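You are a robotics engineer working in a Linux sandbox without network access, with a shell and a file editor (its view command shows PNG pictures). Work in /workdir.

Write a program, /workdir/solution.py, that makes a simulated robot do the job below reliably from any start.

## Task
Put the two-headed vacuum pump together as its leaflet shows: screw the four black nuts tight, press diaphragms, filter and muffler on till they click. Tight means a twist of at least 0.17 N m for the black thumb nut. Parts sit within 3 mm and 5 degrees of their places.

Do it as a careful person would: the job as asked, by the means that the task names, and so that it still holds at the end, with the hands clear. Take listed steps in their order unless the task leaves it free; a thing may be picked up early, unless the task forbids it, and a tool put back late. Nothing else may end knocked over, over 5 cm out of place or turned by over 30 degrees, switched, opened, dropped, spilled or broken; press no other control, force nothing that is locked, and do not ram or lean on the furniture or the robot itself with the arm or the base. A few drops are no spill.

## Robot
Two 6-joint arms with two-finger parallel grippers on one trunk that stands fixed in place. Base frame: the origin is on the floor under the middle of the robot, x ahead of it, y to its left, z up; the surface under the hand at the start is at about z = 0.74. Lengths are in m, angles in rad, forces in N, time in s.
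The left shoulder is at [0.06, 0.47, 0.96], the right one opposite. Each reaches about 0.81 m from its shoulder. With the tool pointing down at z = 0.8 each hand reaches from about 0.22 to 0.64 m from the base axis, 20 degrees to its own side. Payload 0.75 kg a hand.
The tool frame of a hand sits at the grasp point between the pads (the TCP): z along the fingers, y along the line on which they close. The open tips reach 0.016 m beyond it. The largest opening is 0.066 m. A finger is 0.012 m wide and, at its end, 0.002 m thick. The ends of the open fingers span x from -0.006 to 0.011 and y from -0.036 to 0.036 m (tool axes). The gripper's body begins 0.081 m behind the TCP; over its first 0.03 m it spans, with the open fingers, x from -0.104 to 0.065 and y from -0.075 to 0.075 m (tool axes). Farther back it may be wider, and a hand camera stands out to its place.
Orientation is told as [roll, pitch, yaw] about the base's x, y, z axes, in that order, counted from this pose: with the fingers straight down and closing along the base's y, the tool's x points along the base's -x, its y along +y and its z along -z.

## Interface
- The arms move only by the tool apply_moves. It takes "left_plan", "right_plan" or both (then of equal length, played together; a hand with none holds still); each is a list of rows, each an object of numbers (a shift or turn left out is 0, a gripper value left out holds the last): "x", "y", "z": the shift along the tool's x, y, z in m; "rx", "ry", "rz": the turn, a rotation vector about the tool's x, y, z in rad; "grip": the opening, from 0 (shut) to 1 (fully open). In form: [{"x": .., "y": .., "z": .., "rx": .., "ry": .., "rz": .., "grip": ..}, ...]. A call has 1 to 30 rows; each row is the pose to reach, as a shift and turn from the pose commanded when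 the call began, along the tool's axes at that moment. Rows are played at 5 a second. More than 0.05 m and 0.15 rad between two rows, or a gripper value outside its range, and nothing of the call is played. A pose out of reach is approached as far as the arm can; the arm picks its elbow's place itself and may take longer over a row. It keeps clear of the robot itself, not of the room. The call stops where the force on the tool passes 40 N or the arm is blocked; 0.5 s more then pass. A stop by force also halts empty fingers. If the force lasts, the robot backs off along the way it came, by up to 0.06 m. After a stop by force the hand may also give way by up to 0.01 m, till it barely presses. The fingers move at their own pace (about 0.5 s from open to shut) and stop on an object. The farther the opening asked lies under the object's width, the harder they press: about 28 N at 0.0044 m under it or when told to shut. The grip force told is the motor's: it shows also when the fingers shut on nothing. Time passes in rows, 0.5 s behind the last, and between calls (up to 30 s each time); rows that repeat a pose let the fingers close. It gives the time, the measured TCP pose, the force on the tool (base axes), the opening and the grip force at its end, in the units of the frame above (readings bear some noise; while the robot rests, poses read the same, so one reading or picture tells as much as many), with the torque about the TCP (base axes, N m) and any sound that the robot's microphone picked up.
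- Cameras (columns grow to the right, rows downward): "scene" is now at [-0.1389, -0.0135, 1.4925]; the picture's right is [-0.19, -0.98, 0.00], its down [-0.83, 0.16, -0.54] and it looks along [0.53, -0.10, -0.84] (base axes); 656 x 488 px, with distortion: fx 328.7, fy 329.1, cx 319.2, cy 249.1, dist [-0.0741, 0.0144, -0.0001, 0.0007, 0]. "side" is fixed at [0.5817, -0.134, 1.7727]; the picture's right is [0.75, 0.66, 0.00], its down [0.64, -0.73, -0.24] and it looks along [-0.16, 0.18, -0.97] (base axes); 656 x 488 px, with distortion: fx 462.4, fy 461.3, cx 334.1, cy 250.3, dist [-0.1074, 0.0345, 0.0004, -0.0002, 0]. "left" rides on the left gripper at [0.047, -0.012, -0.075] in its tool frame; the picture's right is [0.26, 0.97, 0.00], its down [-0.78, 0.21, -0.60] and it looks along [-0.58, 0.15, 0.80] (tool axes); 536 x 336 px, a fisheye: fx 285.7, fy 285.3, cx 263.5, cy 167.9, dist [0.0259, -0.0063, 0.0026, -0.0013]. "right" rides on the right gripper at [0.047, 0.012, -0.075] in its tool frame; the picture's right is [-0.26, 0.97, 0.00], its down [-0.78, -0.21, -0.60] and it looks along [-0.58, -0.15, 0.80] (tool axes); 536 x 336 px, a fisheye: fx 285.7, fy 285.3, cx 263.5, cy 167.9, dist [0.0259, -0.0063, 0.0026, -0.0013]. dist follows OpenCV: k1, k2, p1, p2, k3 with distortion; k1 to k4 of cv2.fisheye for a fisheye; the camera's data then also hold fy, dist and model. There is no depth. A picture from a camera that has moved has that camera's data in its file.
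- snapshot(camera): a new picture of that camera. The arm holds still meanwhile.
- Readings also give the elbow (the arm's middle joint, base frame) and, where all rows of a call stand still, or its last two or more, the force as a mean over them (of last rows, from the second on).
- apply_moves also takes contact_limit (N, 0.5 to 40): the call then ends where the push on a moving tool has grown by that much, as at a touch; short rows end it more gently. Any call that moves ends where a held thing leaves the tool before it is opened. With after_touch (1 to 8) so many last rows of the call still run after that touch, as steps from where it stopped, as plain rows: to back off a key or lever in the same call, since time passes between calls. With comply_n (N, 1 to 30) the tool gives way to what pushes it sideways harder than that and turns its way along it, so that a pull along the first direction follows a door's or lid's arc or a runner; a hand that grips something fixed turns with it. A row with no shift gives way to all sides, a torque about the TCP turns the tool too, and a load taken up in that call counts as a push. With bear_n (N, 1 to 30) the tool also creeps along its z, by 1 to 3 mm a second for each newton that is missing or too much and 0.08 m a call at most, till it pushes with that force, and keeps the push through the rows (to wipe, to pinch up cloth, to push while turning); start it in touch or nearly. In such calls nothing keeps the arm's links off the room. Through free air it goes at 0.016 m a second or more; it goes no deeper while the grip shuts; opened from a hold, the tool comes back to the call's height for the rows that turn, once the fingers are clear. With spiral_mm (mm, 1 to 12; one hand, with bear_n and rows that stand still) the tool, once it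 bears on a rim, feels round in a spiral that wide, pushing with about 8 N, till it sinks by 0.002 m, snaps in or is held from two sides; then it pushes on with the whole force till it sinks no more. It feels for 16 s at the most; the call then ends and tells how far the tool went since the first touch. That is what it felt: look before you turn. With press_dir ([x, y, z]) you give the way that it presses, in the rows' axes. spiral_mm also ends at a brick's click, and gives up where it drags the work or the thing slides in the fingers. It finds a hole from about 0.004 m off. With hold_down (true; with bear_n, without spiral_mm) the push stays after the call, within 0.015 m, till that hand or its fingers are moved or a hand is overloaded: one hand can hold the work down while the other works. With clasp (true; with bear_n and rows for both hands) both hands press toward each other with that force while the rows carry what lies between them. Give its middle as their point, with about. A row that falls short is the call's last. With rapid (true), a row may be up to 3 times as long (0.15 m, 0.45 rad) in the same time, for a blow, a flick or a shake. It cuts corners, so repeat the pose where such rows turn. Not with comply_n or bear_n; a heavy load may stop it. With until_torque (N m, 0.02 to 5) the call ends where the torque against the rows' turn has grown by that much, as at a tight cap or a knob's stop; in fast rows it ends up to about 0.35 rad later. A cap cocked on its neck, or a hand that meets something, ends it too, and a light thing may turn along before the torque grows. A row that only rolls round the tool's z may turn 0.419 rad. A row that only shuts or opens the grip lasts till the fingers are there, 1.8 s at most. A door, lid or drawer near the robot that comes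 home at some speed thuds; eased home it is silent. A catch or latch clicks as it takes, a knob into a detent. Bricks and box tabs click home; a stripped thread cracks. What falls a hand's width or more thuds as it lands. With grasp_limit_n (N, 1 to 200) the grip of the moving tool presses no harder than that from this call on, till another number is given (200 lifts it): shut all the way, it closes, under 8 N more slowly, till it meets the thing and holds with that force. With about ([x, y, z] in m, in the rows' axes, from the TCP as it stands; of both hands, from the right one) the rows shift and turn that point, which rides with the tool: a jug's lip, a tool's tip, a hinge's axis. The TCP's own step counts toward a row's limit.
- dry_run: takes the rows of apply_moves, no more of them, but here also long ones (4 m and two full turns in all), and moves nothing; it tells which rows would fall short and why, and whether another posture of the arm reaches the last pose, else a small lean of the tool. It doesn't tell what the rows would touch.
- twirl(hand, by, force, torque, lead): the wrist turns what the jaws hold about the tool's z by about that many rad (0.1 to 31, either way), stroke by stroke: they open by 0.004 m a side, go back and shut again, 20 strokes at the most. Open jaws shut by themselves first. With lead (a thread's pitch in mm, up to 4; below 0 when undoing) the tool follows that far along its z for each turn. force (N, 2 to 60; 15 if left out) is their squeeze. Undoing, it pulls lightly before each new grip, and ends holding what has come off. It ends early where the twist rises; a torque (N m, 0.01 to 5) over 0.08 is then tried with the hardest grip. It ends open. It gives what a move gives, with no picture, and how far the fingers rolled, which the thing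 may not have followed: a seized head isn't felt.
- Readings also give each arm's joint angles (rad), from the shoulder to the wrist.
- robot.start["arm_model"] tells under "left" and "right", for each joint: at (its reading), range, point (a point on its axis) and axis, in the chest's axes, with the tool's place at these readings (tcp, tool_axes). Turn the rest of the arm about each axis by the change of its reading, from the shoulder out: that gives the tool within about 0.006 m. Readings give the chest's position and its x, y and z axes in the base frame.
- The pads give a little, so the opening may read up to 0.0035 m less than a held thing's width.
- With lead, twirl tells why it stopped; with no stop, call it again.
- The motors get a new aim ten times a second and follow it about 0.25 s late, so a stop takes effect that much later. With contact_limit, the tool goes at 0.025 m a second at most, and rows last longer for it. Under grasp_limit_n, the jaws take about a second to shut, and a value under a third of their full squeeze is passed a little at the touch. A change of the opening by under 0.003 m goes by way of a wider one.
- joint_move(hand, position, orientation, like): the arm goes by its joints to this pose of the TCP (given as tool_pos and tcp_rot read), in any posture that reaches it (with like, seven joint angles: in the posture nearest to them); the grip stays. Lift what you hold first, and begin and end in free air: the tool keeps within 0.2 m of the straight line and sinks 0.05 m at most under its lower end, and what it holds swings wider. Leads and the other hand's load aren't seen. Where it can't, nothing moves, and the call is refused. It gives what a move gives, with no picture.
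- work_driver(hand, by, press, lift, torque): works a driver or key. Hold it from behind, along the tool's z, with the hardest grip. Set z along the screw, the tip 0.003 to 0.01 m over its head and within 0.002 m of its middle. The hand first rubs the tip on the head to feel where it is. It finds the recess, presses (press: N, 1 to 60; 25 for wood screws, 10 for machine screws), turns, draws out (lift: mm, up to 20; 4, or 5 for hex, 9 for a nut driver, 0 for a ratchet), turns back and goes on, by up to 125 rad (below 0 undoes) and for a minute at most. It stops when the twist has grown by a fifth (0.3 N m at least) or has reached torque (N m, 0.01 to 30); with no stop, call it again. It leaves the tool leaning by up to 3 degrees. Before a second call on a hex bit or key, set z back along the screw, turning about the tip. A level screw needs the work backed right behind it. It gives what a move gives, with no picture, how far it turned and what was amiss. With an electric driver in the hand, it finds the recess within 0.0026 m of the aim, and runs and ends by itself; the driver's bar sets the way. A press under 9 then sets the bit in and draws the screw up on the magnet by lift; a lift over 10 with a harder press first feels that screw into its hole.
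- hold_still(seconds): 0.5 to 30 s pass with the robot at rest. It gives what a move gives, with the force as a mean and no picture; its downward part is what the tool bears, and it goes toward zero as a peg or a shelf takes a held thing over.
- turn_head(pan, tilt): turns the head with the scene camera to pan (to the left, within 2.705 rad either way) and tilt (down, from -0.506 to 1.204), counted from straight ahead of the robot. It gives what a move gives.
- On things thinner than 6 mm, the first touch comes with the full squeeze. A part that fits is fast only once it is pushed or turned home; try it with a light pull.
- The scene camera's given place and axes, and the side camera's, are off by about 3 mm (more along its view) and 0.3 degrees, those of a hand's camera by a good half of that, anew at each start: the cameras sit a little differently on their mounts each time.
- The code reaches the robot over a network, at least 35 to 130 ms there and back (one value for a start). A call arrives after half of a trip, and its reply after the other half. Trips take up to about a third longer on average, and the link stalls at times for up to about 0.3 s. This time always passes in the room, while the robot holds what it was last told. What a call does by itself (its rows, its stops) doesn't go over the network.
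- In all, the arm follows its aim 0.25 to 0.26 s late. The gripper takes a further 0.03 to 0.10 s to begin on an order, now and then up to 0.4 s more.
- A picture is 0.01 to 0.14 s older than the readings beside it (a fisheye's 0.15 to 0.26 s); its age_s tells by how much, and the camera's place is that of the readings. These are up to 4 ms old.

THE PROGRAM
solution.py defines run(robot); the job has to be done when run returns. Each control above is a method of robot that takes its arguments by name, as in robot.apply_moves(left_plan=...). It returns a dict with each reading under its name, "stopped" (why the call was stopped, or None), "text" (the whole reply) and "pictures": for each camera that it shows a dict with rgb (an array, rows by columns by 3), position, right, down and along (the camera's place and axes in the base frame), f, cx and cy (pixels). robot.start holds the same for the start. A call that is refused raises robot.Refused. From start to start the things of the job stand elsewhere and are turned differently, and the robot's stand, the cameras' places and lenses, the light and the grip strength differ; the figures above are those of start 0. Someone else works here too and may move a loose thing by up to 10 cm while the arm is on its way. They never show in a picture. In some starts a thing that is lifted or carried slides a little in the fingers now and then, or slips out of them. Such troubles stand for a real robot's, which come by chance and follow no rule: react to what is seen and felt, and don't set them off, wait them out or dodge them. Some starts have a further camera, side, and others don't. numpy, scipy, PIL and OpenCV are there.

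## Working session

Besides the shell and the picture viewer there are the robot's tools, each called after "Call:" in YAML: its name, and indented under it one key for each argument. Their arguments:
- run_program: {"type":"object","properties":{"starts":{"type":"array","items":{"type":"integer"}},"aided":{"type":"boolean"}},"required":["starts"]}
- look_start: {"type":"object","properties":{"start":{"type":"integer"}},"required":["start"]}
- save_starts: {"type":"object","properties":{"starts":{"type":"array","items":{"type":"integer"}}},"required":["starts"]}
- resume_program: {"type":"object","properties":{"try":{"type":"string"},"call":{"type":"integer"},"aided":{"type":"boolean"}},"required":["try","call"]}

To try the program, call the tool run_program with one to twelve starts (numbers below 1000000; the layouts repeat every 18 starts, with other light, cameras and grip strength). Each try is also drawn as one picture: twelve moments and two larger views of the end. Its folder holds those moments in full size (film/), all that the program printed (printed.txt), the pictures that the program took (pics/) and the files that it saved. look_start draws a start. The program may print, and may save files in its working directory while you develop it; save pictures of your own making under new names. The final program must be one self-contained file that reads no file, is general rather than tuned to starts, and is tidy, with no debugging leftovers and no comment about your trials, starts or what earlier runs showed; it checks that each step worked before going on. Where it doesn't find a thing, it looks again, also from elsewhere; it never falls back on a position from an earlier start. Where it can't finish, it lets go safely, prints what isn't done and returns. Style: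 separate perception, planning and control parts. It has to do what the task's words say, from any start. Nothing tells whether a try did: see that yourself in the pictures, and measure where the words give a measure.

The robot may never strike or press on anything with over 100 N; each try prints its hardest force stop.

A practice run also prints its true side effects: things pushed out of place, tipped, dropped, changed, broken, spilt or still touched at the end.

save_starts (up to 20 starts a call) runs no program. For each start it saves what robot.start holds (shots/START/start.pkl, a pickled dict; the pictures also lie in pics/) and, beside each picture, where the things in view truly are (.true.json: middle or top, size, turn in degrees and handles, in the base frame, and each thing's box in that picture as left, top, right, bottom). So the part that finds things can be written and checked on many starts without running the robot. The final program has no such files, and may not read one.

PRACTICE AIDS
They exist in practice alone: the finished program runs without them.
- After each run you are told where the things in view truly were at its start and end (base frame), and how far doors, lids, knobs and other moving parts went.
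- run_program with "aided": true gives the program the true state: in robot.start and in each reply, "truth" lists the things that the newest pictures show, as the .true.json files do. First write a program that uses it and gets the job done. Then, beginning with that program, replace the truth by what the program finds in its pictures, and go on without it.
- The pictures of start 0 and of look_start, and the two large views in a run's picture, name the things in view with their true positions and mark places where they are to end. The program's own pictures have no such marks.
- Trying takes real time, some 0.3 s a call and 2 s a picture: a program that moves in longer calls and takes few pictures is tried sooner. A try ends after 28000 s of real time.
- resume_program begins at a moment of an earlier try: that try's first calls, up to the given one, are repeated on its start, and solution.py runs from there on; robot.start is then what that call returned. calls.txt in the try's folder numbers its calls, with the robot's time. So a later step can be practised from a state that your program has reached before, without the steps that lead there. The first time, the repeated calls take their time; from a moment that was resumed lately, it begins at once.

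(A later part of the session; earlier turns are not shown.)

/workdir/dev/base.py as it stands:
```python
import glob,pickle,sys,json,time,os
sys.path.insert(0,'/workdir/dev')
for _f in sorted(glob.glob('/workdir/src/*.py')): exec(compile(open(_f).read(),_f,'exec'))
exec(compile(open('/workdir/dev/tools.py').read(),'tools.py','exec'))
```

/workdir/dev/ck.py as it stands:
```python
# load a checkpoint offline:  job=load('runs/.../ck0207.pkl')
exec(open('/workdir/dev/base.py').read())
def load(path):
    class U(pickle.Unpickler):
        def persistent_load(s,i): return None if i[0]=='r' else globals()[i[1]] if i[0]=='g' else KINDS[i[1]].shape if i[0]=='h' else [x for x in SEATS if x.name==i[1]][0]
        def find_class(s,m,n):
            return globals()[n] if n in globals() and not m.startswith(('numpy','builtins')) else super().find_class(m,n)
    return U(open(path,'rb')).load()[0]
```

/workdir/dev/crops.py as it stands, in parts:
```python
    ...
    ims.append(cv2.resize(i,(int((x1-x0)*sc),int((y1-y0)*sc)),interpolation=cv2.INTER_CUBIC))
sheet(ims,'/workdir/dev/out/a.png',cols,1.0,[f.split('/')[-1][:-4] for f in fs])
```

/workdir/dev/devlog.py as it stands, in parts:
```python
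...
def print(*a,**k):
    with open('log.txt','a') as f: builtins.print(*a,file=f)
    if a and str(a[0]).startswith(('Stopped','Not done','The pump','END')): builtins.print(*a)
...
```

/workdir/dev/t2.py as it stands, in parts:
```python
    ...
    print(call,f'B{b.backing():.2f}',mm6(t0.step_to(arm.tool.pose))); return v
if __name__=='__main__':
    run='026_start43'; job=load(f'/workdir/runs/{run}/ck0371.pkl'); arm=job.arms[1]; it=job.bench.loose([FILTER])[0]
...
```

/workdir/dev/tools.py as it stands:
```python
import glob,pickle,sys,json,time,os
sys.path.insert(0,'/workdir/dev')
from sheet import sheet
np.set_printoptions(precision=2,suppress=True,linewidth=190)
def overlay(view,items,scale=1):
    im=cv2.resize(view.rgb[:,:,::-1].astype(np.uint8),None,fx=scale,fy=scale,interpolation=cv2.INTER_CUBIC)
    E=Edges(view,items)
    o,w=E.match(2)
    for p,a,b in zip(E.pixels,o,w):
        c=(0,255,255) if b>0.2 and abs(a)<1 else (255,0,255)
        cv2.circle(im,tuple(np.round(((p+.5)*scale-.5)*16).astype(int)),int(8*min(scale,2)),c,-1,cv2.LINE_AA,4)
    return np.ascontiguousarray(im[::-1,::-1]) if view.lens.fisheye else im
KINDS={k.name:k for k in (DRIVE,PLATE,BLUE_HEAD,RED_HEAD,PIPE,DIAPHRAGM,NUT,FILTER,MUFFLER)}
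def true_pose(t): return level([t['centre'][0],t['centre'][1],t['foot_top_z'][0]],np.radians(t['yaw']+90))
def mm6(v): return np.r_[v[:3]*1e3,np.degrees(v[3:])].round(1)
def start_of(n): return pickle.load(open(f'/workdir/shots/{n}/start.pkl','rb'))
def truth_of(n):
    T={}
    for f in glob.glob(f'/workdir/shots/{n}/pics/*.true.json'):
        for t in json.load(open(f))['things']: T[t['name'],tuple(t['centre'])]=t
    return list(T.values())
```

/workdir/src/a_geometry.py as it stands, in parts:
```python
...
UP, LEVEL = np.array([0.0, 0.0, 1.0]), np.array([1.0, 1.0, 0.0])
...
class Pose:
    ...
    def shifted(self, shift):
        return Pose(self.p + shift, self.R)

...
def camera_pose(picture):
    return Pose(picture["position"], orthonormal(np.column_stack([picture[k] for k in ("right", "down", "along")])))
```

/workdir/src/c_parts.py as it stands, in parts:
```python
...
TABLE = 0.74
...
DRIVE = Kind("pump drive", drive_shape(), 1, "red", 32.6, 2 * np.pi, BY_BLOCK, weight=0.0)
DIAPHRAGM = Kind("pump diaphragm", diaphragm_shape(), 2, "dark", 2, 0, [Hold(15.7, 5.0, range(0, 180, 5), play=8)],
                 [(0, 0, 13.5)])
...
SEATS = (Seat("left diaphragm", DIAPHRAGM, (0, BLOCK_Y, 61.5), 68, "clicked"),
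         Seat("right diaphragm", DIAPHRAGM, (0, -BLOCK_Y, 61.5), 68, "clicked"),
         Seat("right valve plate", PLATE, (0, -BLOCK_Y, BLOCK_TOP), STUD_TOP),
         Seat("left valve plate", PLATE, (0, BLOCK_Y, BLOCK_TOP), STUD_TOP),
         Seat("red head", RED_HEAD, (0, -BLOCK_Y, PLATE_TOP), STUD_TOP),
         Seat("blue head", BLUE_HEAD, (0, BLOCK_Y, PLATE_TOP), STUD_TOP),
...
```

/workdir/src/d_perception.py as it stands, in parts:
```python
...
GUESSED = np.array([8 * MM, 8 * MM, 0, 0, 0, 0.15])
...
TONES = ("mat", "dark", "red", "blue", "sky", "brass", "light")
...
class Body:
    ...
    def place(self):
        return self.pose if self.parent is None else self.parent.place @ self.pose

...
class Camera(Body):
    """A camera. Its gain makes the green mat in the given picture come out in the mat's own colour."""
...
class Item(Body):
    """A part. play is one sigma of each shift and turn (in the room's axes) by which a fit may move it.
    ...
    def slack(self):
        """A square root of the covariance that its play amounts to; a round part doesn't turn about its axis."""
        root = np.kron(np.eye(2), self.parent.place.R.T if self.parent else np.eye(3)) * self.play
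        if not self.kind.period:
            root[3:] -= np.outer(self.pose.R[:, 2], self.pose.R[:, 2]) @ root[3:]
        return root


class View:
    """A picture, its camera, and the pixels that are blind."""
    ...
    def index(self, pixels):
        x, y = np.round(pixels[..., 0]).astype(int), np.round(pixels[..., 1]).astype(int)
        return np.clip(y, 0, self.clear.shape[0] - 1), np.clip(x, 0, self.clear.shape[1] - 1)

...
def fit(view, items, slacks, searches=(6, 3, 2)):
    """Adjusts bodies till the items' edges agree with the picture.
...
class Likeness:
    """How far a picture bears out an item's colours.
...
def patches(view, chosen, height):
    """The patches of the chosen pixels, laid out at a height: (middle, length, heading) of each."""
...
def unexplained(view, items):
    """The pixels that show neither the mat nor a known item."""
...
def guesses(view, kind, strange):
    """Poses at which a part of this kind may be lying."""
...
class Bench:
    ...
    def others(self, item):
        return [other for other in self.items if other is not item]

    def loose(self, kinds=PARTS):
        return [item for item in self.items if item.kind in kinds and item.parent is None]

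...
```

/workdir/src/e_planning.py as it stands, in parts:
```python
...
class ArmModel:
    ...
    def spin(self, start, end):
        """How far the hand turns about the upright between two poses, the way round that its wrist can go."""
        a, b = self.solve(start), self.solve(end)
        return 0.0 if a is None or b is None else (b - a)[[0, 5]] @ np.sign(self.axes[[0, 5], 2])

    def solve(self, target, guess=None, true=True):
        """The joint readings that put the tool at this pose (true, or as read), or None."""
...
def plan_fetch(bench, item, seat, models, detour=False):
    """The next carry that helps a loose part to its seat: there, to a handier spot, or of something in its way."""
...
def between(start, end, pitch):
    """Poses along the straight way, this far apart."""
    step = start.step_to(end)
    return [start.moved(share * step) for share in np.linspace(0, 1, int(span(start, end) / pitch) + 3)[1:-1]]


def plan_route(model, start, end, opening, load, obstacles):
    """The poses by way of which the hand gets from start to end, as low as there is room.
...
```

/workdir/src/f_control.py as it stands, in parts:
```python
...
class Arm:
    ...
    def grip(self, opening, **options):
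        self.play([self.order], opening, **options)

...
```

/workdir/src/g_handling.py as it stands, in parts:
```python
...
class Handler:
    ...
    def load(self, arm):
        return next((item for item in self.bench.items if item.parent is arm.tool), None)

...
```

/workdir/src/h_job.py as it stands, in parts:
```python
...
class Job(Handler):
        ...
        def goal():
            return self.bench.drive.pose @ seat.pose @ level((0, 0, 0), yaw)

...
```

```bash
cd /workdir && grep -n -A22 "CHECKPOINT.*far right nut" runs/031_start60/log.txt | head -50 | cut -c1-230
```

```text
138:== CHECKPOINT 303 t407.1 cpu37 wall619 far right nut: black thumb nut from [ 616. -274.] R cost 8 tilt 20 hold 0 to [584. -88. 828.]
139- look v0308 t417.9 r B0.75 jump [ 0.3  0.1 -0.1  0.  -0.1  0. ] 
140- look v0310 t419.4 r B0.75 jump [ 0.2  0.1  0.   0.1 -0.   0. ] 
141- look v0314 t422.7 r B0.75 jump [ 0.1  0.1 -0.2  0.   0.  -0. ] 
142- look v0317 t425.2 r B0.75 jump [-0.1  0.1  0.   0.   0.  -0. ]  | grip [ 6.9  0.  20.4] at [  71.8 -256.    15.1   -0.4   -0.1  160.4]  | GONE inlet filter [ 613.56 -270.92]
143- look v0321 t433.6 r B0.65 jump [-0.1  0.5  0.4  0.1 -0.2 -0.1] driv326:0.4 plat64:0.6 nut45:0.1 | grip [ 6.9  0.  20.4] at [  39.   -69.7  119.7    0.2    0.1 -108.1] TRUE [39. 70. 94.] yaw -15 tilt 0 h15
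144- look v0323 t435.6 r B0.76 jump [-0.2  0.1  0.1 -0.  -0.  -0. ] plat72:0.5 nut45:0.1 | grip [ 6.9  0.  20.4] at [  39.5  -70.7  102.8   -0.4   -0.1 -108.2] TRUE [39. 70. 94.] yaw -15 tilt 0 h15
145-    settle c323 True [ 39.5 -70.7 102.8] F [-4. -2.  4.]
146-    press c325 3 [ 40.7 -70.2  96.4] F [-1.  1.  4.]
147-    press c326 1.5 [ 40.7 -70.1  96.3] F [2. 1. 3.]
148- look v0329 t442.5 r B0.73 jump [-0.2 -0.   0.  -0.1 -0.   0. ] driv88:0.7 plat56:0.6 nut28:0.5 nut61:0.1 | grip  at [  40.   -70.2   94.    -0.    -0.  -108. ] TRUE [39. 70. 94.] yaw -15 tilt 0 h15
149-far right nut: the far right nut fell off; trying again.
150- look v0332 t445.3 r B0.65 jump [ 0.1  0.1  0.1  0.   0.  -0. ] driv254:0.4 head55:0.7
151- overlook v0334 [(' drive', 544.0, -18.0), (' plate', 543.0, 50.0), ('p head', 543.0, 51.0), ('p head', 544.0, -89.0), ('k pipe', 435.0, -5.0), ('phragm', 543.0, 52.0), ('uffler', 671.0, 211.0), ('mb nut', 584.0, 52.0), ('mb n
152:== CHECKPOINT 334 t449.2 cpu42 wall686 far right nut: black thumb nut from [382. -28.] R cost 3 tilt 20 hold 0 to [585. -88. 828.]
153- look v0337 t456.4 r B0.79 jump [-0.   0.2  0.   0.   0.   0.1] plat94:0.6 nut40:0.6 | NEW black thumb nut [ 372.77 -101.3 ]
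154- look v0339 t458.3 r B0.80 jump [-0.1  0.1  0.4  0.   0.   0. ] 
155- look v0342 t460.6 r B0.71 jump [-0.4 -0.2 -0.2 -0.   0.   0.1] driv263:0.7
156- look v0347 t465.1 r B0.77 jump [ 0.1 -0.1  0.1 -0.  -0.   0. ] driv203:0.7 nut46:0.8 | grip [ 6.4 -0.1 21. ] at [-162.5  -10.2   14.8    0.1    0.7  178.7] TRUE [-162.  -10.   15.] yaw -20 tilt 1 h15
157- look v0351 t470.5 r B0.81 jump [ 0.4  0.1  0.4  0.1 -0.1 -0.1] plat66:0.6 nut48:0.7 | grip [ 6.4 -0.2 21. ] at [  39.9  -70.3  118.9    0.3   -0.3 -179.7] TRUE [ 39. -70. 119.] yaw -18 tilt 1 h15
158- look v0353 t472.6 r B0.82 jump [ 0.3  0.3  0.6  0.1 -0.  -0. ] plat72:0.5 nut47:0.9 | grip [ 6.4 -0.2 21.2] at [  41.9  -69.   104.6    0.1   -0.2 -179.9] TRUE [ 40. -69. 104.] yaw -18 tilt 0 h15
159-    settle c356 False [ 39.2 -70.9 103.3] F [-8. -5. -1.]
160-    press c358 3 [ 40.3 -69.6  98.9] F [13.  9. -2.]
161-    feel_round c359 0.0015 [ 40.1 -70.6 100.3] F [ 8.  6. -1.]
162-    feel_round c360 0.003 [ 37.6 -70.3 100.3] F [ 1. -0. -1.]
163-    press c361 0 [ 37.7 -69.9 100.3] F [ 7.  5. -4.]
164- look v0363 t493.8 r B0.80 jump [-0.3 -0.4 -0.4 -0.1 -0.  -0. ] plat72:0.6 nut45:0.9 | grip [ 6.4 -0.3 21.3] at [  39.3  -71.7  107.8   -0.6   -1.4 -179.9] TRUE [ 39. -71. 108.] yaw -18 tilt 1 h16
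165- look v0365 t495.4 r B0.82 jump [-0.1  0.1 -0.1 -0.  -0.   0. ] plat73:0.6 nut45:0.9 | grip [ 6.4 -0.3 21.4] at [  40.8  -69.3  106.6    0.4    0.  -179.8] TRUE [ 40. -69. 107.] yaw -18 tilt 1 h15
166-    settle c366 True [ 40.  -70.5 104.3] F [2. 2. 4.]
167-    press c368 3 [ 40.7 -70.1  93.3] F [4. 1. 7.]
168-    press c369 1.5 [ 40.5 -70.2  93.4] F [-18. -14.  -2.]
169- look v0372 t503.0 r B0.83 jump [ 0.1  0.1  0.5 -0.  -0.1 -0. ] nut29:0.5 nut61:0.9 | grip  at [  40.3  -70.3   93.6   -0.3   -0.1 -179.9] TRUE [ 40. -70.  94.] yaw -18 tilt 0 h15
170:== CHECKPOINT 372 t503.0 cpu44 wall776 screw far right nut
171-== CHECKPOINT 372 t503.0 cpu45 wall777 near right nut: black thumb nut from [ 372. -102.] R cost 1 tilt 8 hold 0 to [505. -89. 828.]
172- look v0375 t507.9 r B0.71 jump [-0.4 -0.1  0.4 -0.1  0.   0.1] driv223:0.7
173- look v0377 t509.4 r B0.64 jump [ 0.2 -0.1  0.2 -0.1  0.   0. ] driv164:0.6
174- look v0380 t511.8 r B0.68 jump [ 0.1  0.   0.1 -0.  -0.1  0. ] driv134:0.7
175- look v0385 t516.3 r B0.68 jump [ 0.2  0.1 -0.1 -0.1 -0.   0. ] driv119:0.7 nut50:0.8 | grip [ 5.6 -0.1 19.6] at [-170.7  -84.1   14.5    0.1    0.4   96.7] TRUE [-171.  -83.   15.] yaw -6 tilt 1 h15
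176- look v0388 t520.1 r B0.81 jump [-0.   0.  -0.1  0.1  0.3 -0.2] nut42:0.7 | grip [ 5.5 -0.1 19.6] at [-42.2 -70.4 119.1   0.6   0.3  96. ] TRUE [-42. -71. 120.] yaw -6 tilt 1 h15
177- look v0390 t522.0 r B0.80 jump [ 0.1  0.3  0.6  0.  -0.  -0. ] nut40:0.7 | grip [ 5.5 -0.1 19.7] at [-40.  -70.  104.8  -0.1   0.   96.3] TRUE [-41. -71. 104.] yaw -6 tilt 1 h16
178-    settle c390 True [-40.  -70.  104.8] F [-2. -2.  3.]
179-    press c392 3 [-39.8 -69.3  93.7] F [-6. -4.  3.]
180-    press c393 1.5 [-39.7 -69.2  93.7] F [4. 2. 5.]
181- look v0396 t528.7 r B0.84 jump [-0.2 -0.1 -0.1  0.  -0.   0. ] nut61:0.9 | grip  at [-39.8 -69.7  93.   -0.    0.1  96.1] TRUE [-40. -70.  94.] yaw -5 tilt 0 h15
182-== CHECKPOINT 396 t528.7 cpu47 wall821 screw near right nut
183-== CHECKPOINT 396 t528.7 cpu59 wall834 link pipe: link pipe from [435.  -5.] R cost 15 tilt 8 hold 0 to [400. -20. 740.]
184- look v0399 t546.2 r B0.69 jump [-1.1  0.2  0.2 -0.4  0.1 -0. ] driv133:0.7
185- look v0401 t547.8 r B0.64 jump [-0.6 -0.2 -0.6  0.   0.   0. ] driv93:0.6
186- look v0406 t552.1 r B0.68 jump [ 0.2  0.1 -0.1  0.   0.   0. ] driv70:0.6
187- look v0411 t556.6 r B0.71 jump [-0.   0.   0.4  0.  -0.2 -0. ] driv128:0.7 pipe100:0.9 | grip [ 6.4 -0.1 27.7] at [-111.2   12.8   14.1   -0.4   -0.7 -177.3] TRUE [-109.   14.   13.] yaw 3 tilt 0 h27
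```

```bash
cd /workdir && cat dev/t2.py; cat > dev/t7.py <<'E'
exec(open('/workdir/dev/base.py').read())
from PIL import Image
def pic(path):
    d=json.load(open(path+'.json')); d['rgb']=np.array(Image.open(path+'.png').convert('RGB')); return d
if __name__=='__main__':
  for f in ('008','011','014'):
    p=pic(f'/workdir/runs/031_start68/pics/{f}_scene'); cam=Camera(p,camera_pose(p)); v=View(p,cam); print(cam.gain)
    st=unexplained(v,[])
    for name in('red','blue','sky'): print(name,[((m*1e3).round(),round(l*1e3)) for m,l,_ in patches(v,st&(v.tones==TONES.index(name)),TABLE+DRIVE.mark) if abs(m[1])<.2 and .4<m[0]<.6])
    for pose in guesses(v,DRIVE,st):
        it=Item(DRIVE,pose,GUESSED); m=Likeness(v,it,[]).merit; fit(v,[it],{it:it.slack()},(5,3,2,2)); l=Likeness(v,it,[])
        print(pose.p,m,it.place.p,vars(l),it.support)
    if f=='008':
        pal=np.array([(0,160,0),(0,0,0),(0,0,255),(255,0,0),(255,200,0),(0,200,255),(255,255,255)],np.uint8)
        cv2.imwrite('/workdir/dev/out/a.png',np.vstack([cv2.resize(x[190:310,210:440],None,fx=5,fy=5,interpolation=0) for x in (p['rgb'][:,:,::-1],pal[v.tones])]))
E
python3 dev/t7.py
```

```text
exec(open('/workdir/dev/ck.py').read())
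def pic(run,name):
    d=json.load(open(f'/workdir/runs/{run}/pics/{name}.json')); d['rgb']=cv2.imread(f'/workdir/runs/{run}/pics/{name}.png')[:,:,::-1].copy(); return d
def pic_of(run,call):
    snaps=[int(l.split()[0]) for l in open(f'/workdir/runs/{run}/calls.txt') if 'snapshot' in l]
    names=sorted([f[:-5] for f in os.listdir(f'/workdir/runs/{run}/pics') if f.endswith('.json') and not f.startswith('000') and 'true' not in f],key=lambda s:int(s.split('_')[0]))
    return pic(run,names[snaps.index(call)])
def replay(job,arm,run,call,opening,searches=NARROW):
    p=pic_of(run,call); cam=camera_pose(p); b=job.bench
    nominal=arm.reading0.inv@camera_pose(arm.first_picture) if hasattr(arm,'reading0') else None
    s=start_of(0); sd=arm.side; rd=Pose(s[sd+'_tool_pos'], Rotation.from_euler("xyz", s[sd+'_tcp_rot']).as_matrix() @ TOOL_DOWN); nominal=rd.inv@camera_pose(s['pictures'][sd])
    reading=cam@nominal.inv; q=arm.model.solve(reading,true=False); arm.model.fade(span(arm.reading,reading))
    arm.tool.pose=reading.moved(arm.model.offset(q)[0]); arm.q=q; arm.reading=reading
    v=View(p,arm.camera,finger_mask(Lens(p),arm.mount,opening,p['rgb'].shape[:2],4)); t0=arm.tool.pose
    b.track(v,arm.tool,arm.slack(),searches); arm.learn()
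    print(call,f'B{b.backing():.2f}',mm6(t0.step_to(arm.tool.pose))); return v
if __name__=='__main__':
    run='026_start43'; job=load(f'/workdir/runs/{run}/ck0371.pkl'); arm=job.arms[1]; it=job.bench.loose([FILTER])[0]
    for c in (374,376,378): replay(job,arm,run,c,.035)
    it.attach(arm.tool,HELD)
    for c,s in ((382,NARROW),(386,NARROW),(388,(4,2))): v=replay(job,arm,run,c,.022,s); print(mm6(Pose().step_to(job.bench.drive.place.inv@it.place)))
    cv2.imwrite('dev/out/a.png',overlay(v,job.bench.items,1.5))
[1.   0.99 0.95]
red [(array([ 489., -107.]), 13)]
blue [(array([487.,  39.]), 10)]
sky [(array([427., -31.]), 91), (array([485.,  50.]), 45)]
[ 0.7  -0.02  0.74] 0.673901004433988 [ 0.7  -0.02  0.74] {'seen': np.float64(1.0), 'inside': np.float64(0.6892601431980907), 'around': np.float64(0.9877551020408163), 'ground': np.float64(0.23265306122448978)} 0.41767068273092367
[0.99 0.98 0.94]
red [(array([490., -80.]), 32)]
blue []
sky [(array([425., -30.]), 91), (array([485.,  49.]), 44)]
[ 0.7  -0.02  0.74] 0.6896183664124548 [ 0.7  -0.02  0.74] {'seen': np.float64(1.0), 'inside': np.float64(0.7026548672566372), 'around': np.float64(0.9887218045112782), 'ground': np.float64(0.23308270676691728)} 0.3949579831932773
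[1.01 1.01 0.96]
red [(array([490., -76.]), 12)]
blue []
sky [(array([427., -33.]), 91), (array([486.,  48.]), 47)]
[ 0.7  -0.01  0.74] 0.690909090909091 [ 0.7  -0.01  0.74] {'seen': np.float64(1.0), 'inside': np.float64(0.6964370546318289), 'around': np.float64(1.0), 'ground': np.float64(0.2339622641509434)} 0.40585774058577406
```

View /workdir/dev/out/a.png

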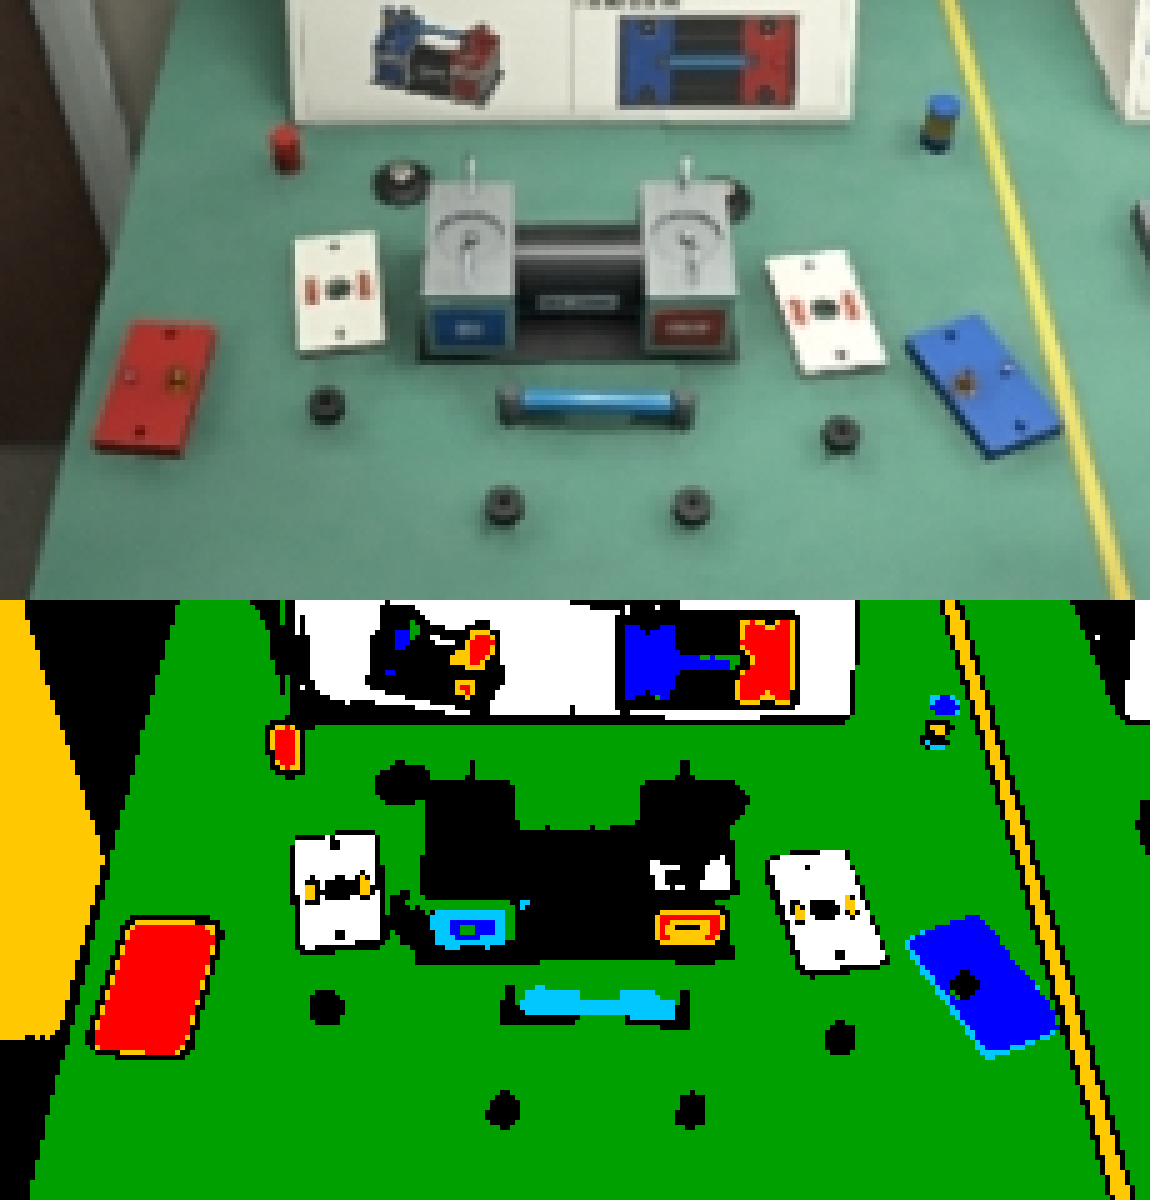

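```bash
cd /workdir && tail -9 runs/031_start64/calls.txt | cut -c1-420; cat dev/ck.py; cat dev/sim.py
```

```text
55 97.8 s apply_moves
56 98.0 s snapshot
57 99.1 s apply_moves
58 99.9 s apply_moves
59 101.3 s apply_moves
60 101.5 s snapshot
61 103.4 s apply_moves
62 105.9 s apply_moves
63 107.2 s apply_moves
# load a checkpoint offline:  job=load('runs/.../ck0207.pkl')
exec(open('/workdir/dev/base.py').read())
def load(path):
    class U(pickle.Unpickler):
        def persistent_load(s,i): return None if i[0]=='r' else globals()[i[1]] if i[0]=='g' else KINDS[i[1]].shape if i[0]=='h' else [x for x in SEATS if x.name==i[1]][0]
        def find_class(s,m,n):
            return globals()[n] if n in globals() and not m.startswith(('numpy','builtins')) else super().find_class(m,n)
    return U(open(path,'rb')).load()[0]
# offline: play the planner's carries on a bench made from the truth
exec(open('/workdir/dev/ck.py').read())
def bench_of(n):
    s=start_of(n); b=Bench(); seen=[]
    for t in truth_of(n):
        if t['name'] in KINDS and not any(k==t['name'] and np.hypot(*(np.subtract(c,t['centre'])[:2]))<.01 for k,c in seen):
            seen.append((t['name'],t['centre'])); p=true_pose(t); p.p[2]=TABLE; b.items.append(Item(KINDS[t['name']],p))
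    b.drive=[i for i in b.items if i.kind is DRIVE][0]; b.origin=b.drive.pose
    b.on_mat=lambda P:((P[...,0]>.3)&(P[...,0]<.78)&(np.abs(P[...,1]+.025)<.36)).all(-1)
    return b,[ArmModel(s,'left'),ArmModel(s,'right')]
def play(b,models,seats):
    story=[]
    for seat in seats:
        place=b.drive.pose(seat.pose.p*[1,3,1])
        for _ in range(8):
            parts=sorted(b.loose([seat.kind]),key=lambda i:np.linalg.norm(i.place.p-place))
            if not parts: break
            plan=next(filter(None,(plan_fetch(b,i,seat,models) for i in parts)),None)
            if plan is None: return story+['FAIL '+seat.name]
            tag=f"{plan.item.kind.name.split()[-1][:4]}{'LR'[plan.model is models[1]]}{plan.cost:.0f}"
            if isinstance(plan,Raking):
                plan.part.pose=plan.part.pose.shifted(plan.pull-.017*unit(plan.pull)); story.append(f'RAKE-{tag}{(plan.part.pose.p[:2]*1e3).round()}')
            elif plan.item is b.drive: b.drive.pose=plan.goal; story.append(f'SHIFT{((plan.goal.p-b.origin.p)[:2]*1e3).round()}')
            elif plan.is_relay: plan.item.pose=plan.goal; story.append('relay-'+tag)
            else: plan.item.pose=plan.goal; plan.item.attach(b.drive,FITTED); story.append(tag); break
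        else: return story+['LOOP '+seat.name]
    return story
def free(b,item):
    return leeway(item.place(hull_points(item.shape,8)),np.zeros(3),b.others(item))>2*MM
```

Call:
save_starts:
  starts: [1000,1001,1002,1003,1004,1005,1006,1007,1008,1009,1010,1011,1012,1013,1014,1015,1016,1017,1018,1019]

```text
shots/1000: start.pkl, pics/000_scene.true.json, pics/000_right.true.json, pics/000_left.true.json, pics/000_side.true.json
shots/1001: start.pkl, pics/000_scene.true.json, pics/000_right.true.json, pics/000_left.true.json, pics/000_side.true.json
shots/1002: start.pkl, pics/000_scene.true.json, pics/000_right.true.json, pics/000_left.true.json, pics/000_side.true.json
shots/1003: start.pkl, pics/000_scene.true.json, pics/000_right.true.json, pics/000_left.true.json, pics/000_side.true.json
shots/1004: start.pkl, pics/000_scene.true.json, pics/000_right.true.json, pics/000_left.true.json, pics/000_side.true.json
shots/1005: start.pkl, pics/000_scene.true.json, pics/000_right.true.json, pics/000_left.true.json, pics/000_side.true.json
shots/1006: start.pkl, pics/000_scene.true.json, pics/000_right.true.json, pics/000_left.true.json, pics/000_side.true.json
shots/1007: start.pkl, pics/000_scene.true.json, pics/000_right.true.json, pics/000_left.true.json, pics/000_side.true.json
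shots/1008: start.pkl, pics/000_scene.true.json, pics/000_right.true.json, pics/000_left.true.json, pics/000_side.true.json
shots/1009: start.pkl, pics/000_scene.true.json, pics/000_right.true.json, pics/000_left.true.json, pics/000_side.true.json
shots/1010: start.pkl, pics/000_scene.true.json, pics/000_right.true.json, pics/000_left.true.json, pics/000_side.true.json
shots/1011: start.pkl, pics/000_scene.true.json, pics/000_right.true.json, pics/000_left.true.json, pics/000_side.true.json
shots/1012: start.pkl, pics/000_scene.true.json, pics/000_right.true.json, pics/000_left.true.json, pics/000_side.true.json
shots/1013: start.pkl, pics/000_scene.true.json, pics/000_right.true.json, pics/000_left.true.json, pics/000_side.true.json
shots/1014: start.pkl, pics/000_scene.true.json, pics/000_right.true.json, pics/000_left.true.json, pics/000_side.true.json
shots/1015: start.pkl, pics/000_scene.true.json, pics/000_right.true.json, pics/000_left.true.json, pics/000_side.true.json
shots/1016: start.pkl, pics/000_scene.true.json, pics/000_right.true.json, pics/000_left.true.json, pics/000_side.true.json
shots/1017: start.pkl, pics/000_scene.true.json, pics/000_right.true.json, pics/000_left.true.json, pics/000_side.true.json
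shots/1018: start.pkl, pics/000_scene.true.json, pics/000_right.true.json, pics/000_left.true.json, pics/000_side.true.json
shots/1019: start.pkl, pics/000_scene.true.json, pics/000_right.true.json, pics/000_left.true.json, pics/000_side.true.json
```

Call:
save_starts:
  starts: [1020,1021,1022,1023,1024,1025,1026,1027,1028,1029,1030,1031,1032,1033,1034,1035,1036,1037,1038,1039]

```text
shots/1020: start.pkl, pics/000_scene.true.json, pics/000_right.true.json, pics/000_left.true.json, pics/000_side.true.json
shots/1021: start.pkl, pics/000_scene.true.json, pics/000_right.true.json, pics/000_left.true.json, pics/000_side.true.json
shots/1022: start.pkl, pics/000_scene.true.json, pics/000_right.true.json, pics/000_left.true.json, pics/000_side.true.json
shots/1023: start.pkl, pics/000_scene.true.json, pics/000_right.true.json, pics/000_left.true.json, pics/000_side.true.json
shots/1024: start.pkl, pics/000_scene.true.json, pics/000_right.true.json, pics/000_left.true.json, pics/000_side.true.json
shots/1025: start.pkl, pics/000_scene.true.json, pics/000_right.true.json, pics/000_left.true.json, pics/000_side.true.json
shots/1026: start.pkl, pics/000_scene.true.json, pics/000_right.true.json, pics/000_left.true.json, pics/000_side.true.json
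shots/1027: start.pkl, pics/000_scene.true.json, pics/000_right.true.json, pics/000_left.true.json, pics/000_side.true.json
shots/1028: start.pkl, pics/000_scene.true.json, pics/000_right.true.json, pics/000_left.true.json, pics/000_side.true.json
shots/1029: start.pkl, pics/000_scene.true.json, pics/000_right.true.json, pics/000_left.true.json, pics/000_side.true.json
shots/1030: start.pkl, pics/000_scene.true.json, pics/000_right.true.json, pics/000_left.true.json, pics/000_side.true.json
shots/1031: start.pkl, pics/000_scene.true.json, pics/000_right.true.json, pics/000_left.true.json, pics/000_side.true.json
shots/1032: start.pkl, pics/000_scene.true.json, pics/000_right.true.json, pics/000_left.true.json, pics/000_side.true.json
shots/1033: start.pkl, pics/000_scene.true.json, pics/000_right.true.json, pics/000_left.true.json, pics/000_side.true.json
shots/1034: start.pkl, pics/000_scene.true.json, pics/000_right.true.json, pics/000_left.true.json, pics/000_side.true.json
shots/1035: start.pkl, pics/000_scene.true.json, pics/000_right.true.json, pics/000_left.true.json, pics/000_side.true.json
shots/1036: start.pkl, pics/000_scene.true.json, pics/000_right.true.json, pics/000_left.true.json, pics/000_side.true.json
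shots/1037: start.pkl, pics/000_scene.true.json, pics/000_right.true.json, pics/000_left.true.json, pics/000_side.true.json
shots/1038: start.pkl, pics/000_scene.true.json, pics/000_right.true.json, pics/000_left.true.json, pics/000_side.true.json
shots/1039: start.pkl, pics/000_scene.true.json, pics/000_right.true.json, pics/000_left.true.json, pics/000_side.true.json
```

Call:
save_starts:
  starts: [1040,1041,1042,1043,1044,1045,1046,1047,1048,1049,1050,1051,1052,1053,1054,1055,1056,1057,1058,1059]

```text
shots/1040: start.pkl, pics/000_scene.true.json, pics/000_right.true.json, pics/000_left.true.json, pics/000_side.true.json
shots/1041: start.pkl, pics/000_scene.true.json, pics/000_right.true.json, pics/000_left.true.json, pics/000_side.true.json
shots/1042: start.pkl, pics/000_scene.true.json, pics/000_right.true.json, pics/000_left.true.json, pics/000_side.true.json
shots/1043: start.pkl, pics/000_scene.true.json, pics/000_right.true.json, pics/000_left.true.json, pics/000_side.true.json
shots/1044: start.pkl, pics/000_scene.true.json, pics/000_right.true.json, pics/000_left.true.json, pics/000_side.true.json
shots/1045: start.pkl, pics/000_scene.true.json, pics/000_right.true.json, pics/000_left.true.json, pics/000_side.true.json
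shots/1046: start.pkl, pics/000_scene.true.json, pics/000_right.true.json, pics/000_left.true.json, pics/000_side.true.json
shots/1047: start.pkl, pics/000_scene.true.json, pics/000_right.true.json, pics/000_left.true.json, pics/000_side.true.json
shots/1048: start.pkl, pics/000_scene.true.json, pics/000_right.true.json, pics/000_left.true.json, pics/000_side.true.json
shots/1049: start.pkl, pics/000_scene.true.json, pics/000_right.true.json, pics/000_left.true.json, pics/000_side.true.json
shots/1050: start.pkl, pics/000_scene.true.json, pics/000_right.true.json, pics/000_left.true.json, pics/000_side.true.json
shots/1051: start.pkl, pics/000_scene.true.json, pics/000_right.true.json, pics/000_left.true.json, pics/000_side.true.json
shots/1052: start.pkl, pics/000_scene.true.json, pics/000_right.true.json, pics/000_left.true.json, pics/000_side.true.json
shots/1053: start.pkl, pics/000_scene.true.json, pics/000_right.true.json, pics/000_left.true.json, pics/000_side.true.json
shots/1054: start.pkl, pics/000_scene.true.json, pics/000_right.true.json, pics/000_left.true.json, pics/000_side.true.json
shots/1055: start.pkl, pics/000_scene.true.json, pics/000_right.true.json, pics/000_left.true.json, pics/000_side.true.json
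shots/1056: start.pkl, pics/000_scene.true.json, pics/000_right.true.json, pics/000_left.true.json, pics/000_side.true.json
shots/1057: start.pkl, pics/000_scene.true.json, pics/000_right.true.json, pics/000_left.true.json, pics/000_side.true.json
shots/1058: start.pkl, pics/000_scene.true.json, pics/000_right.true.json, pics/000_left.true.json, pics/000_side.true.json
shots/1059: start.pkl, pics/000_scene.true.json, pics/000_right.true.json, pics/000_left.true.json, pics/000_side.true.json
```

Call:
save_starts:
  starts: [1060,1061,1062,1063,1064,1065,1066,1067,1068,1069,1070,1071,1072,1073,1074,1075,1076,1077,1078,1079]

```text
shots/1060: start.pkl, pics/000_scene.true.json, pics/000_right.true.json, pics/000_left.true.json, pics/000_side.true.json
shots/1061: start.pkl, pics/000_scene.true.json, pics/000_right.true.json, pics/000_left.true.json, pics/000_side.true.json
shots/1062: start.pkl, pics/000_scene.true.json, pics/000_right.true.json, pics/000_left.true.json, pics/000_side.true.json
shots/1063: start.pkl, pics/000_scene.true.json, pics/000_right.true.json, pics/000_left.true.json, pics/000_side.true.json
shots/1064: start.pkl, pics/000_scene.true.json, pics/000_right.true.json, pics/000_left.true.json, pics/000_side.true.json
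shots/1065: start.pkl, pics/000_scene.true.json, pics/000_right.true.json, pics/000_left.true.json, pics/000_side.true.json
shots/1066: start.pkl, pics/000_scene.true.json, pics/000_right.true.json, pics/000_left.true.json, pics/000_side.true.json
shots/1067: start.pkl, pics/000_scene.true.json, pics/000_right.true.json, pics/000_left.true.json, pics/000_side.true.json
shots/1068: start.pkl, pics/000_scene.true.json, pics/000_right.true.json, pics/000_left.true.json, pics/000_side.true.json
shots/1069: start.pkl, pics/000_scene.true.json, pics/000_right.true.json, pics/000_left.true.json, pics/000_side.true.json
shots/1070: start.pkl, pics/000_scene.true.json, pics/000_right.true.json, pics/000_left.true.json, pics/000_side.true.json
shots/1071: start.pkl, pics/000_scene.true.json, pics/000_right.true.json, pics/000_left.true.json, pics/000_side.true.json
shots/1072: start.pkl, pics/000_scene.true.json, pics/000_right.true.json, pics/000_left.true.json, pics/000_side.true.json
shots/1073: start.pkl, pics/000_scene.true.json, pics/000_right.true.json, pics/000_left.true.json, pics/000_side.true.json
shots/1074: start.pkl, pics/000_scene.true.json, pics/000_right.true.json, pics/000_left.true.json, pics/000_side.true.json
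shots/1075: start.pkl, pics/000_scene.true.json, pics/000_right.true.json, pics/000_left.true.json, pics/000_side.true.json
shots/1076: start.pkl, pics/000_scene.true.json, pics/000_right.true.json, pics/000_left.true.json, pics/000_side.true.json
shots/1077: start.pkl, pics/000_scene.true.json, pics/000_right.true.json, pics/000_left.true.json, pics/000_side.true.json
shots/1078: start.pkl, pics/000_scene.true.json, pics/000_right.true.json, pics/000_left.true.json, pics/000_side.true.json
shots/1079: start.pkl, pics/000_scene.true.json, pics/000_right.true.json, pics/000_left.true.json, pics/000_side.true.json
```

```bash
cd /workdir && cat > dev/t8.py <<'E'
exec(open('/workdir/dev/ck.py').read())
job=load('/workdir/runs/031_start64/ck0047.pkl'); arm=job.arms[1]; m=arm.model; b=job.bench
print(m.limits)
it=b.loose([DIAPHRAGM])[0]; plan=plan_fetch(b,it,SEATS[1],job.models); print(plan.cost,plan.goal.p,np.degrees(plan.goal.yaw))
start=(it.place@plan.grip).shifted(.015*UP); it.pose=plan.grip.inv; it.parent=arm.tool; arm.tool.pose=start
end=plan.goal.shifted(.015*UP)@plan.grip
print('start',m.solve(start),'end',m.solve(end),'spin',m.spin(start,end))
way=[start]+plan_route(m,start,end,.015,it,b.others(it))+[end]; q=m.solve(start)
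for a,c in zip(way,way[1:]):
    print('leg',a.p,c.p)
    for p in between(a,c,.03):
        r=m.solve(p,q); print('   ',r); q=q if r is None else r
E
python3 dev/t8.py
```

```text
[[-3.05  3.05]
 [-1.82  1.22]
 [ 0.03  3.11]
 [-3.05  3.05]
 [-1.83  2.2 ]
 [-3.05  3.05]]
26.026437362115615 [ 0.39 -0.1   0.74] 0.0
start [ 0.45  1.14  0.84  0.82  0.68 -1.3 ] end [ 1.12  0.63  1.97 -1.81  0.58  2.44] spin -3.062310337150117
leg [ 0.64 -0.1   0.78] [ 0.63 -0.13  0.89]
    [ 0.44  1.08  0.89  0.81  0.69 -1.29]
    [ 0.43  1.02  0.94  0.8   0.71 -1.28]
    [ 0.43  0.96  0.97  0.78  0.73 -1.26]
    [ 0.42  0.91  0.99  0.76  0.75 -1.24]
leg [ 0.63 -0.13  0.89] [ 0.49 -0.12  0.89]
    [ 0.44  0.78  1.17  0.78  0.67 -1.22]
    [ 0.47  0.71  1.3   0.81  0.57 -1.22]
    [ 0.5   0.65  1.42  0.84  0.47 -1.21]
    [ 0.54  0.59  1.52  0.87  0.38 -1.19]
    [ 0.57  0.54  1.61  0.89  0.29 -1.15]
    [ 0.62  0.5   1.69  0.89  0.2  -1.09]
    [ 0.66  0.46  1.76  0.82  0.12 -0.96]
leg [ 0.49 -0.12  0.89] [ 0.35 -0.11  0.89]
    [ 0.76  0.39  1.88  1.89 -0.07 -1.89]
    [ 0.82  0.37  1.93  1.58 -0.15 -1.5 ]
    [ 0.87  0.35  1.97  1.53 -0.24 -1.38]
    [ 0.93  0.33  2.    1.55 -0.32 -1.31]
    [ 0.99  0.32  2.02  1.59 -0.4  -1.27]
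    [ 1.06  0.31  2.03  1.63 -0.49 -1.23]
    [ 1.12  0.3   2.04  1.69 -0.57 -1.19]
leg [ 0.35 -0.11  0.89] [ 0.38 -0.1   0.78]
    [ 1.17  0.36  2.04  1.65 -0.63 -1.06]
    [ 1.16  0.43  2.03  1.57 -0.62 -0.96]
    [ 1.14  0.5   2.02  1.48 -0.61 -0.87]
    [ 1.13  0.56  2.    1.4  -0.6  -0.78]
```

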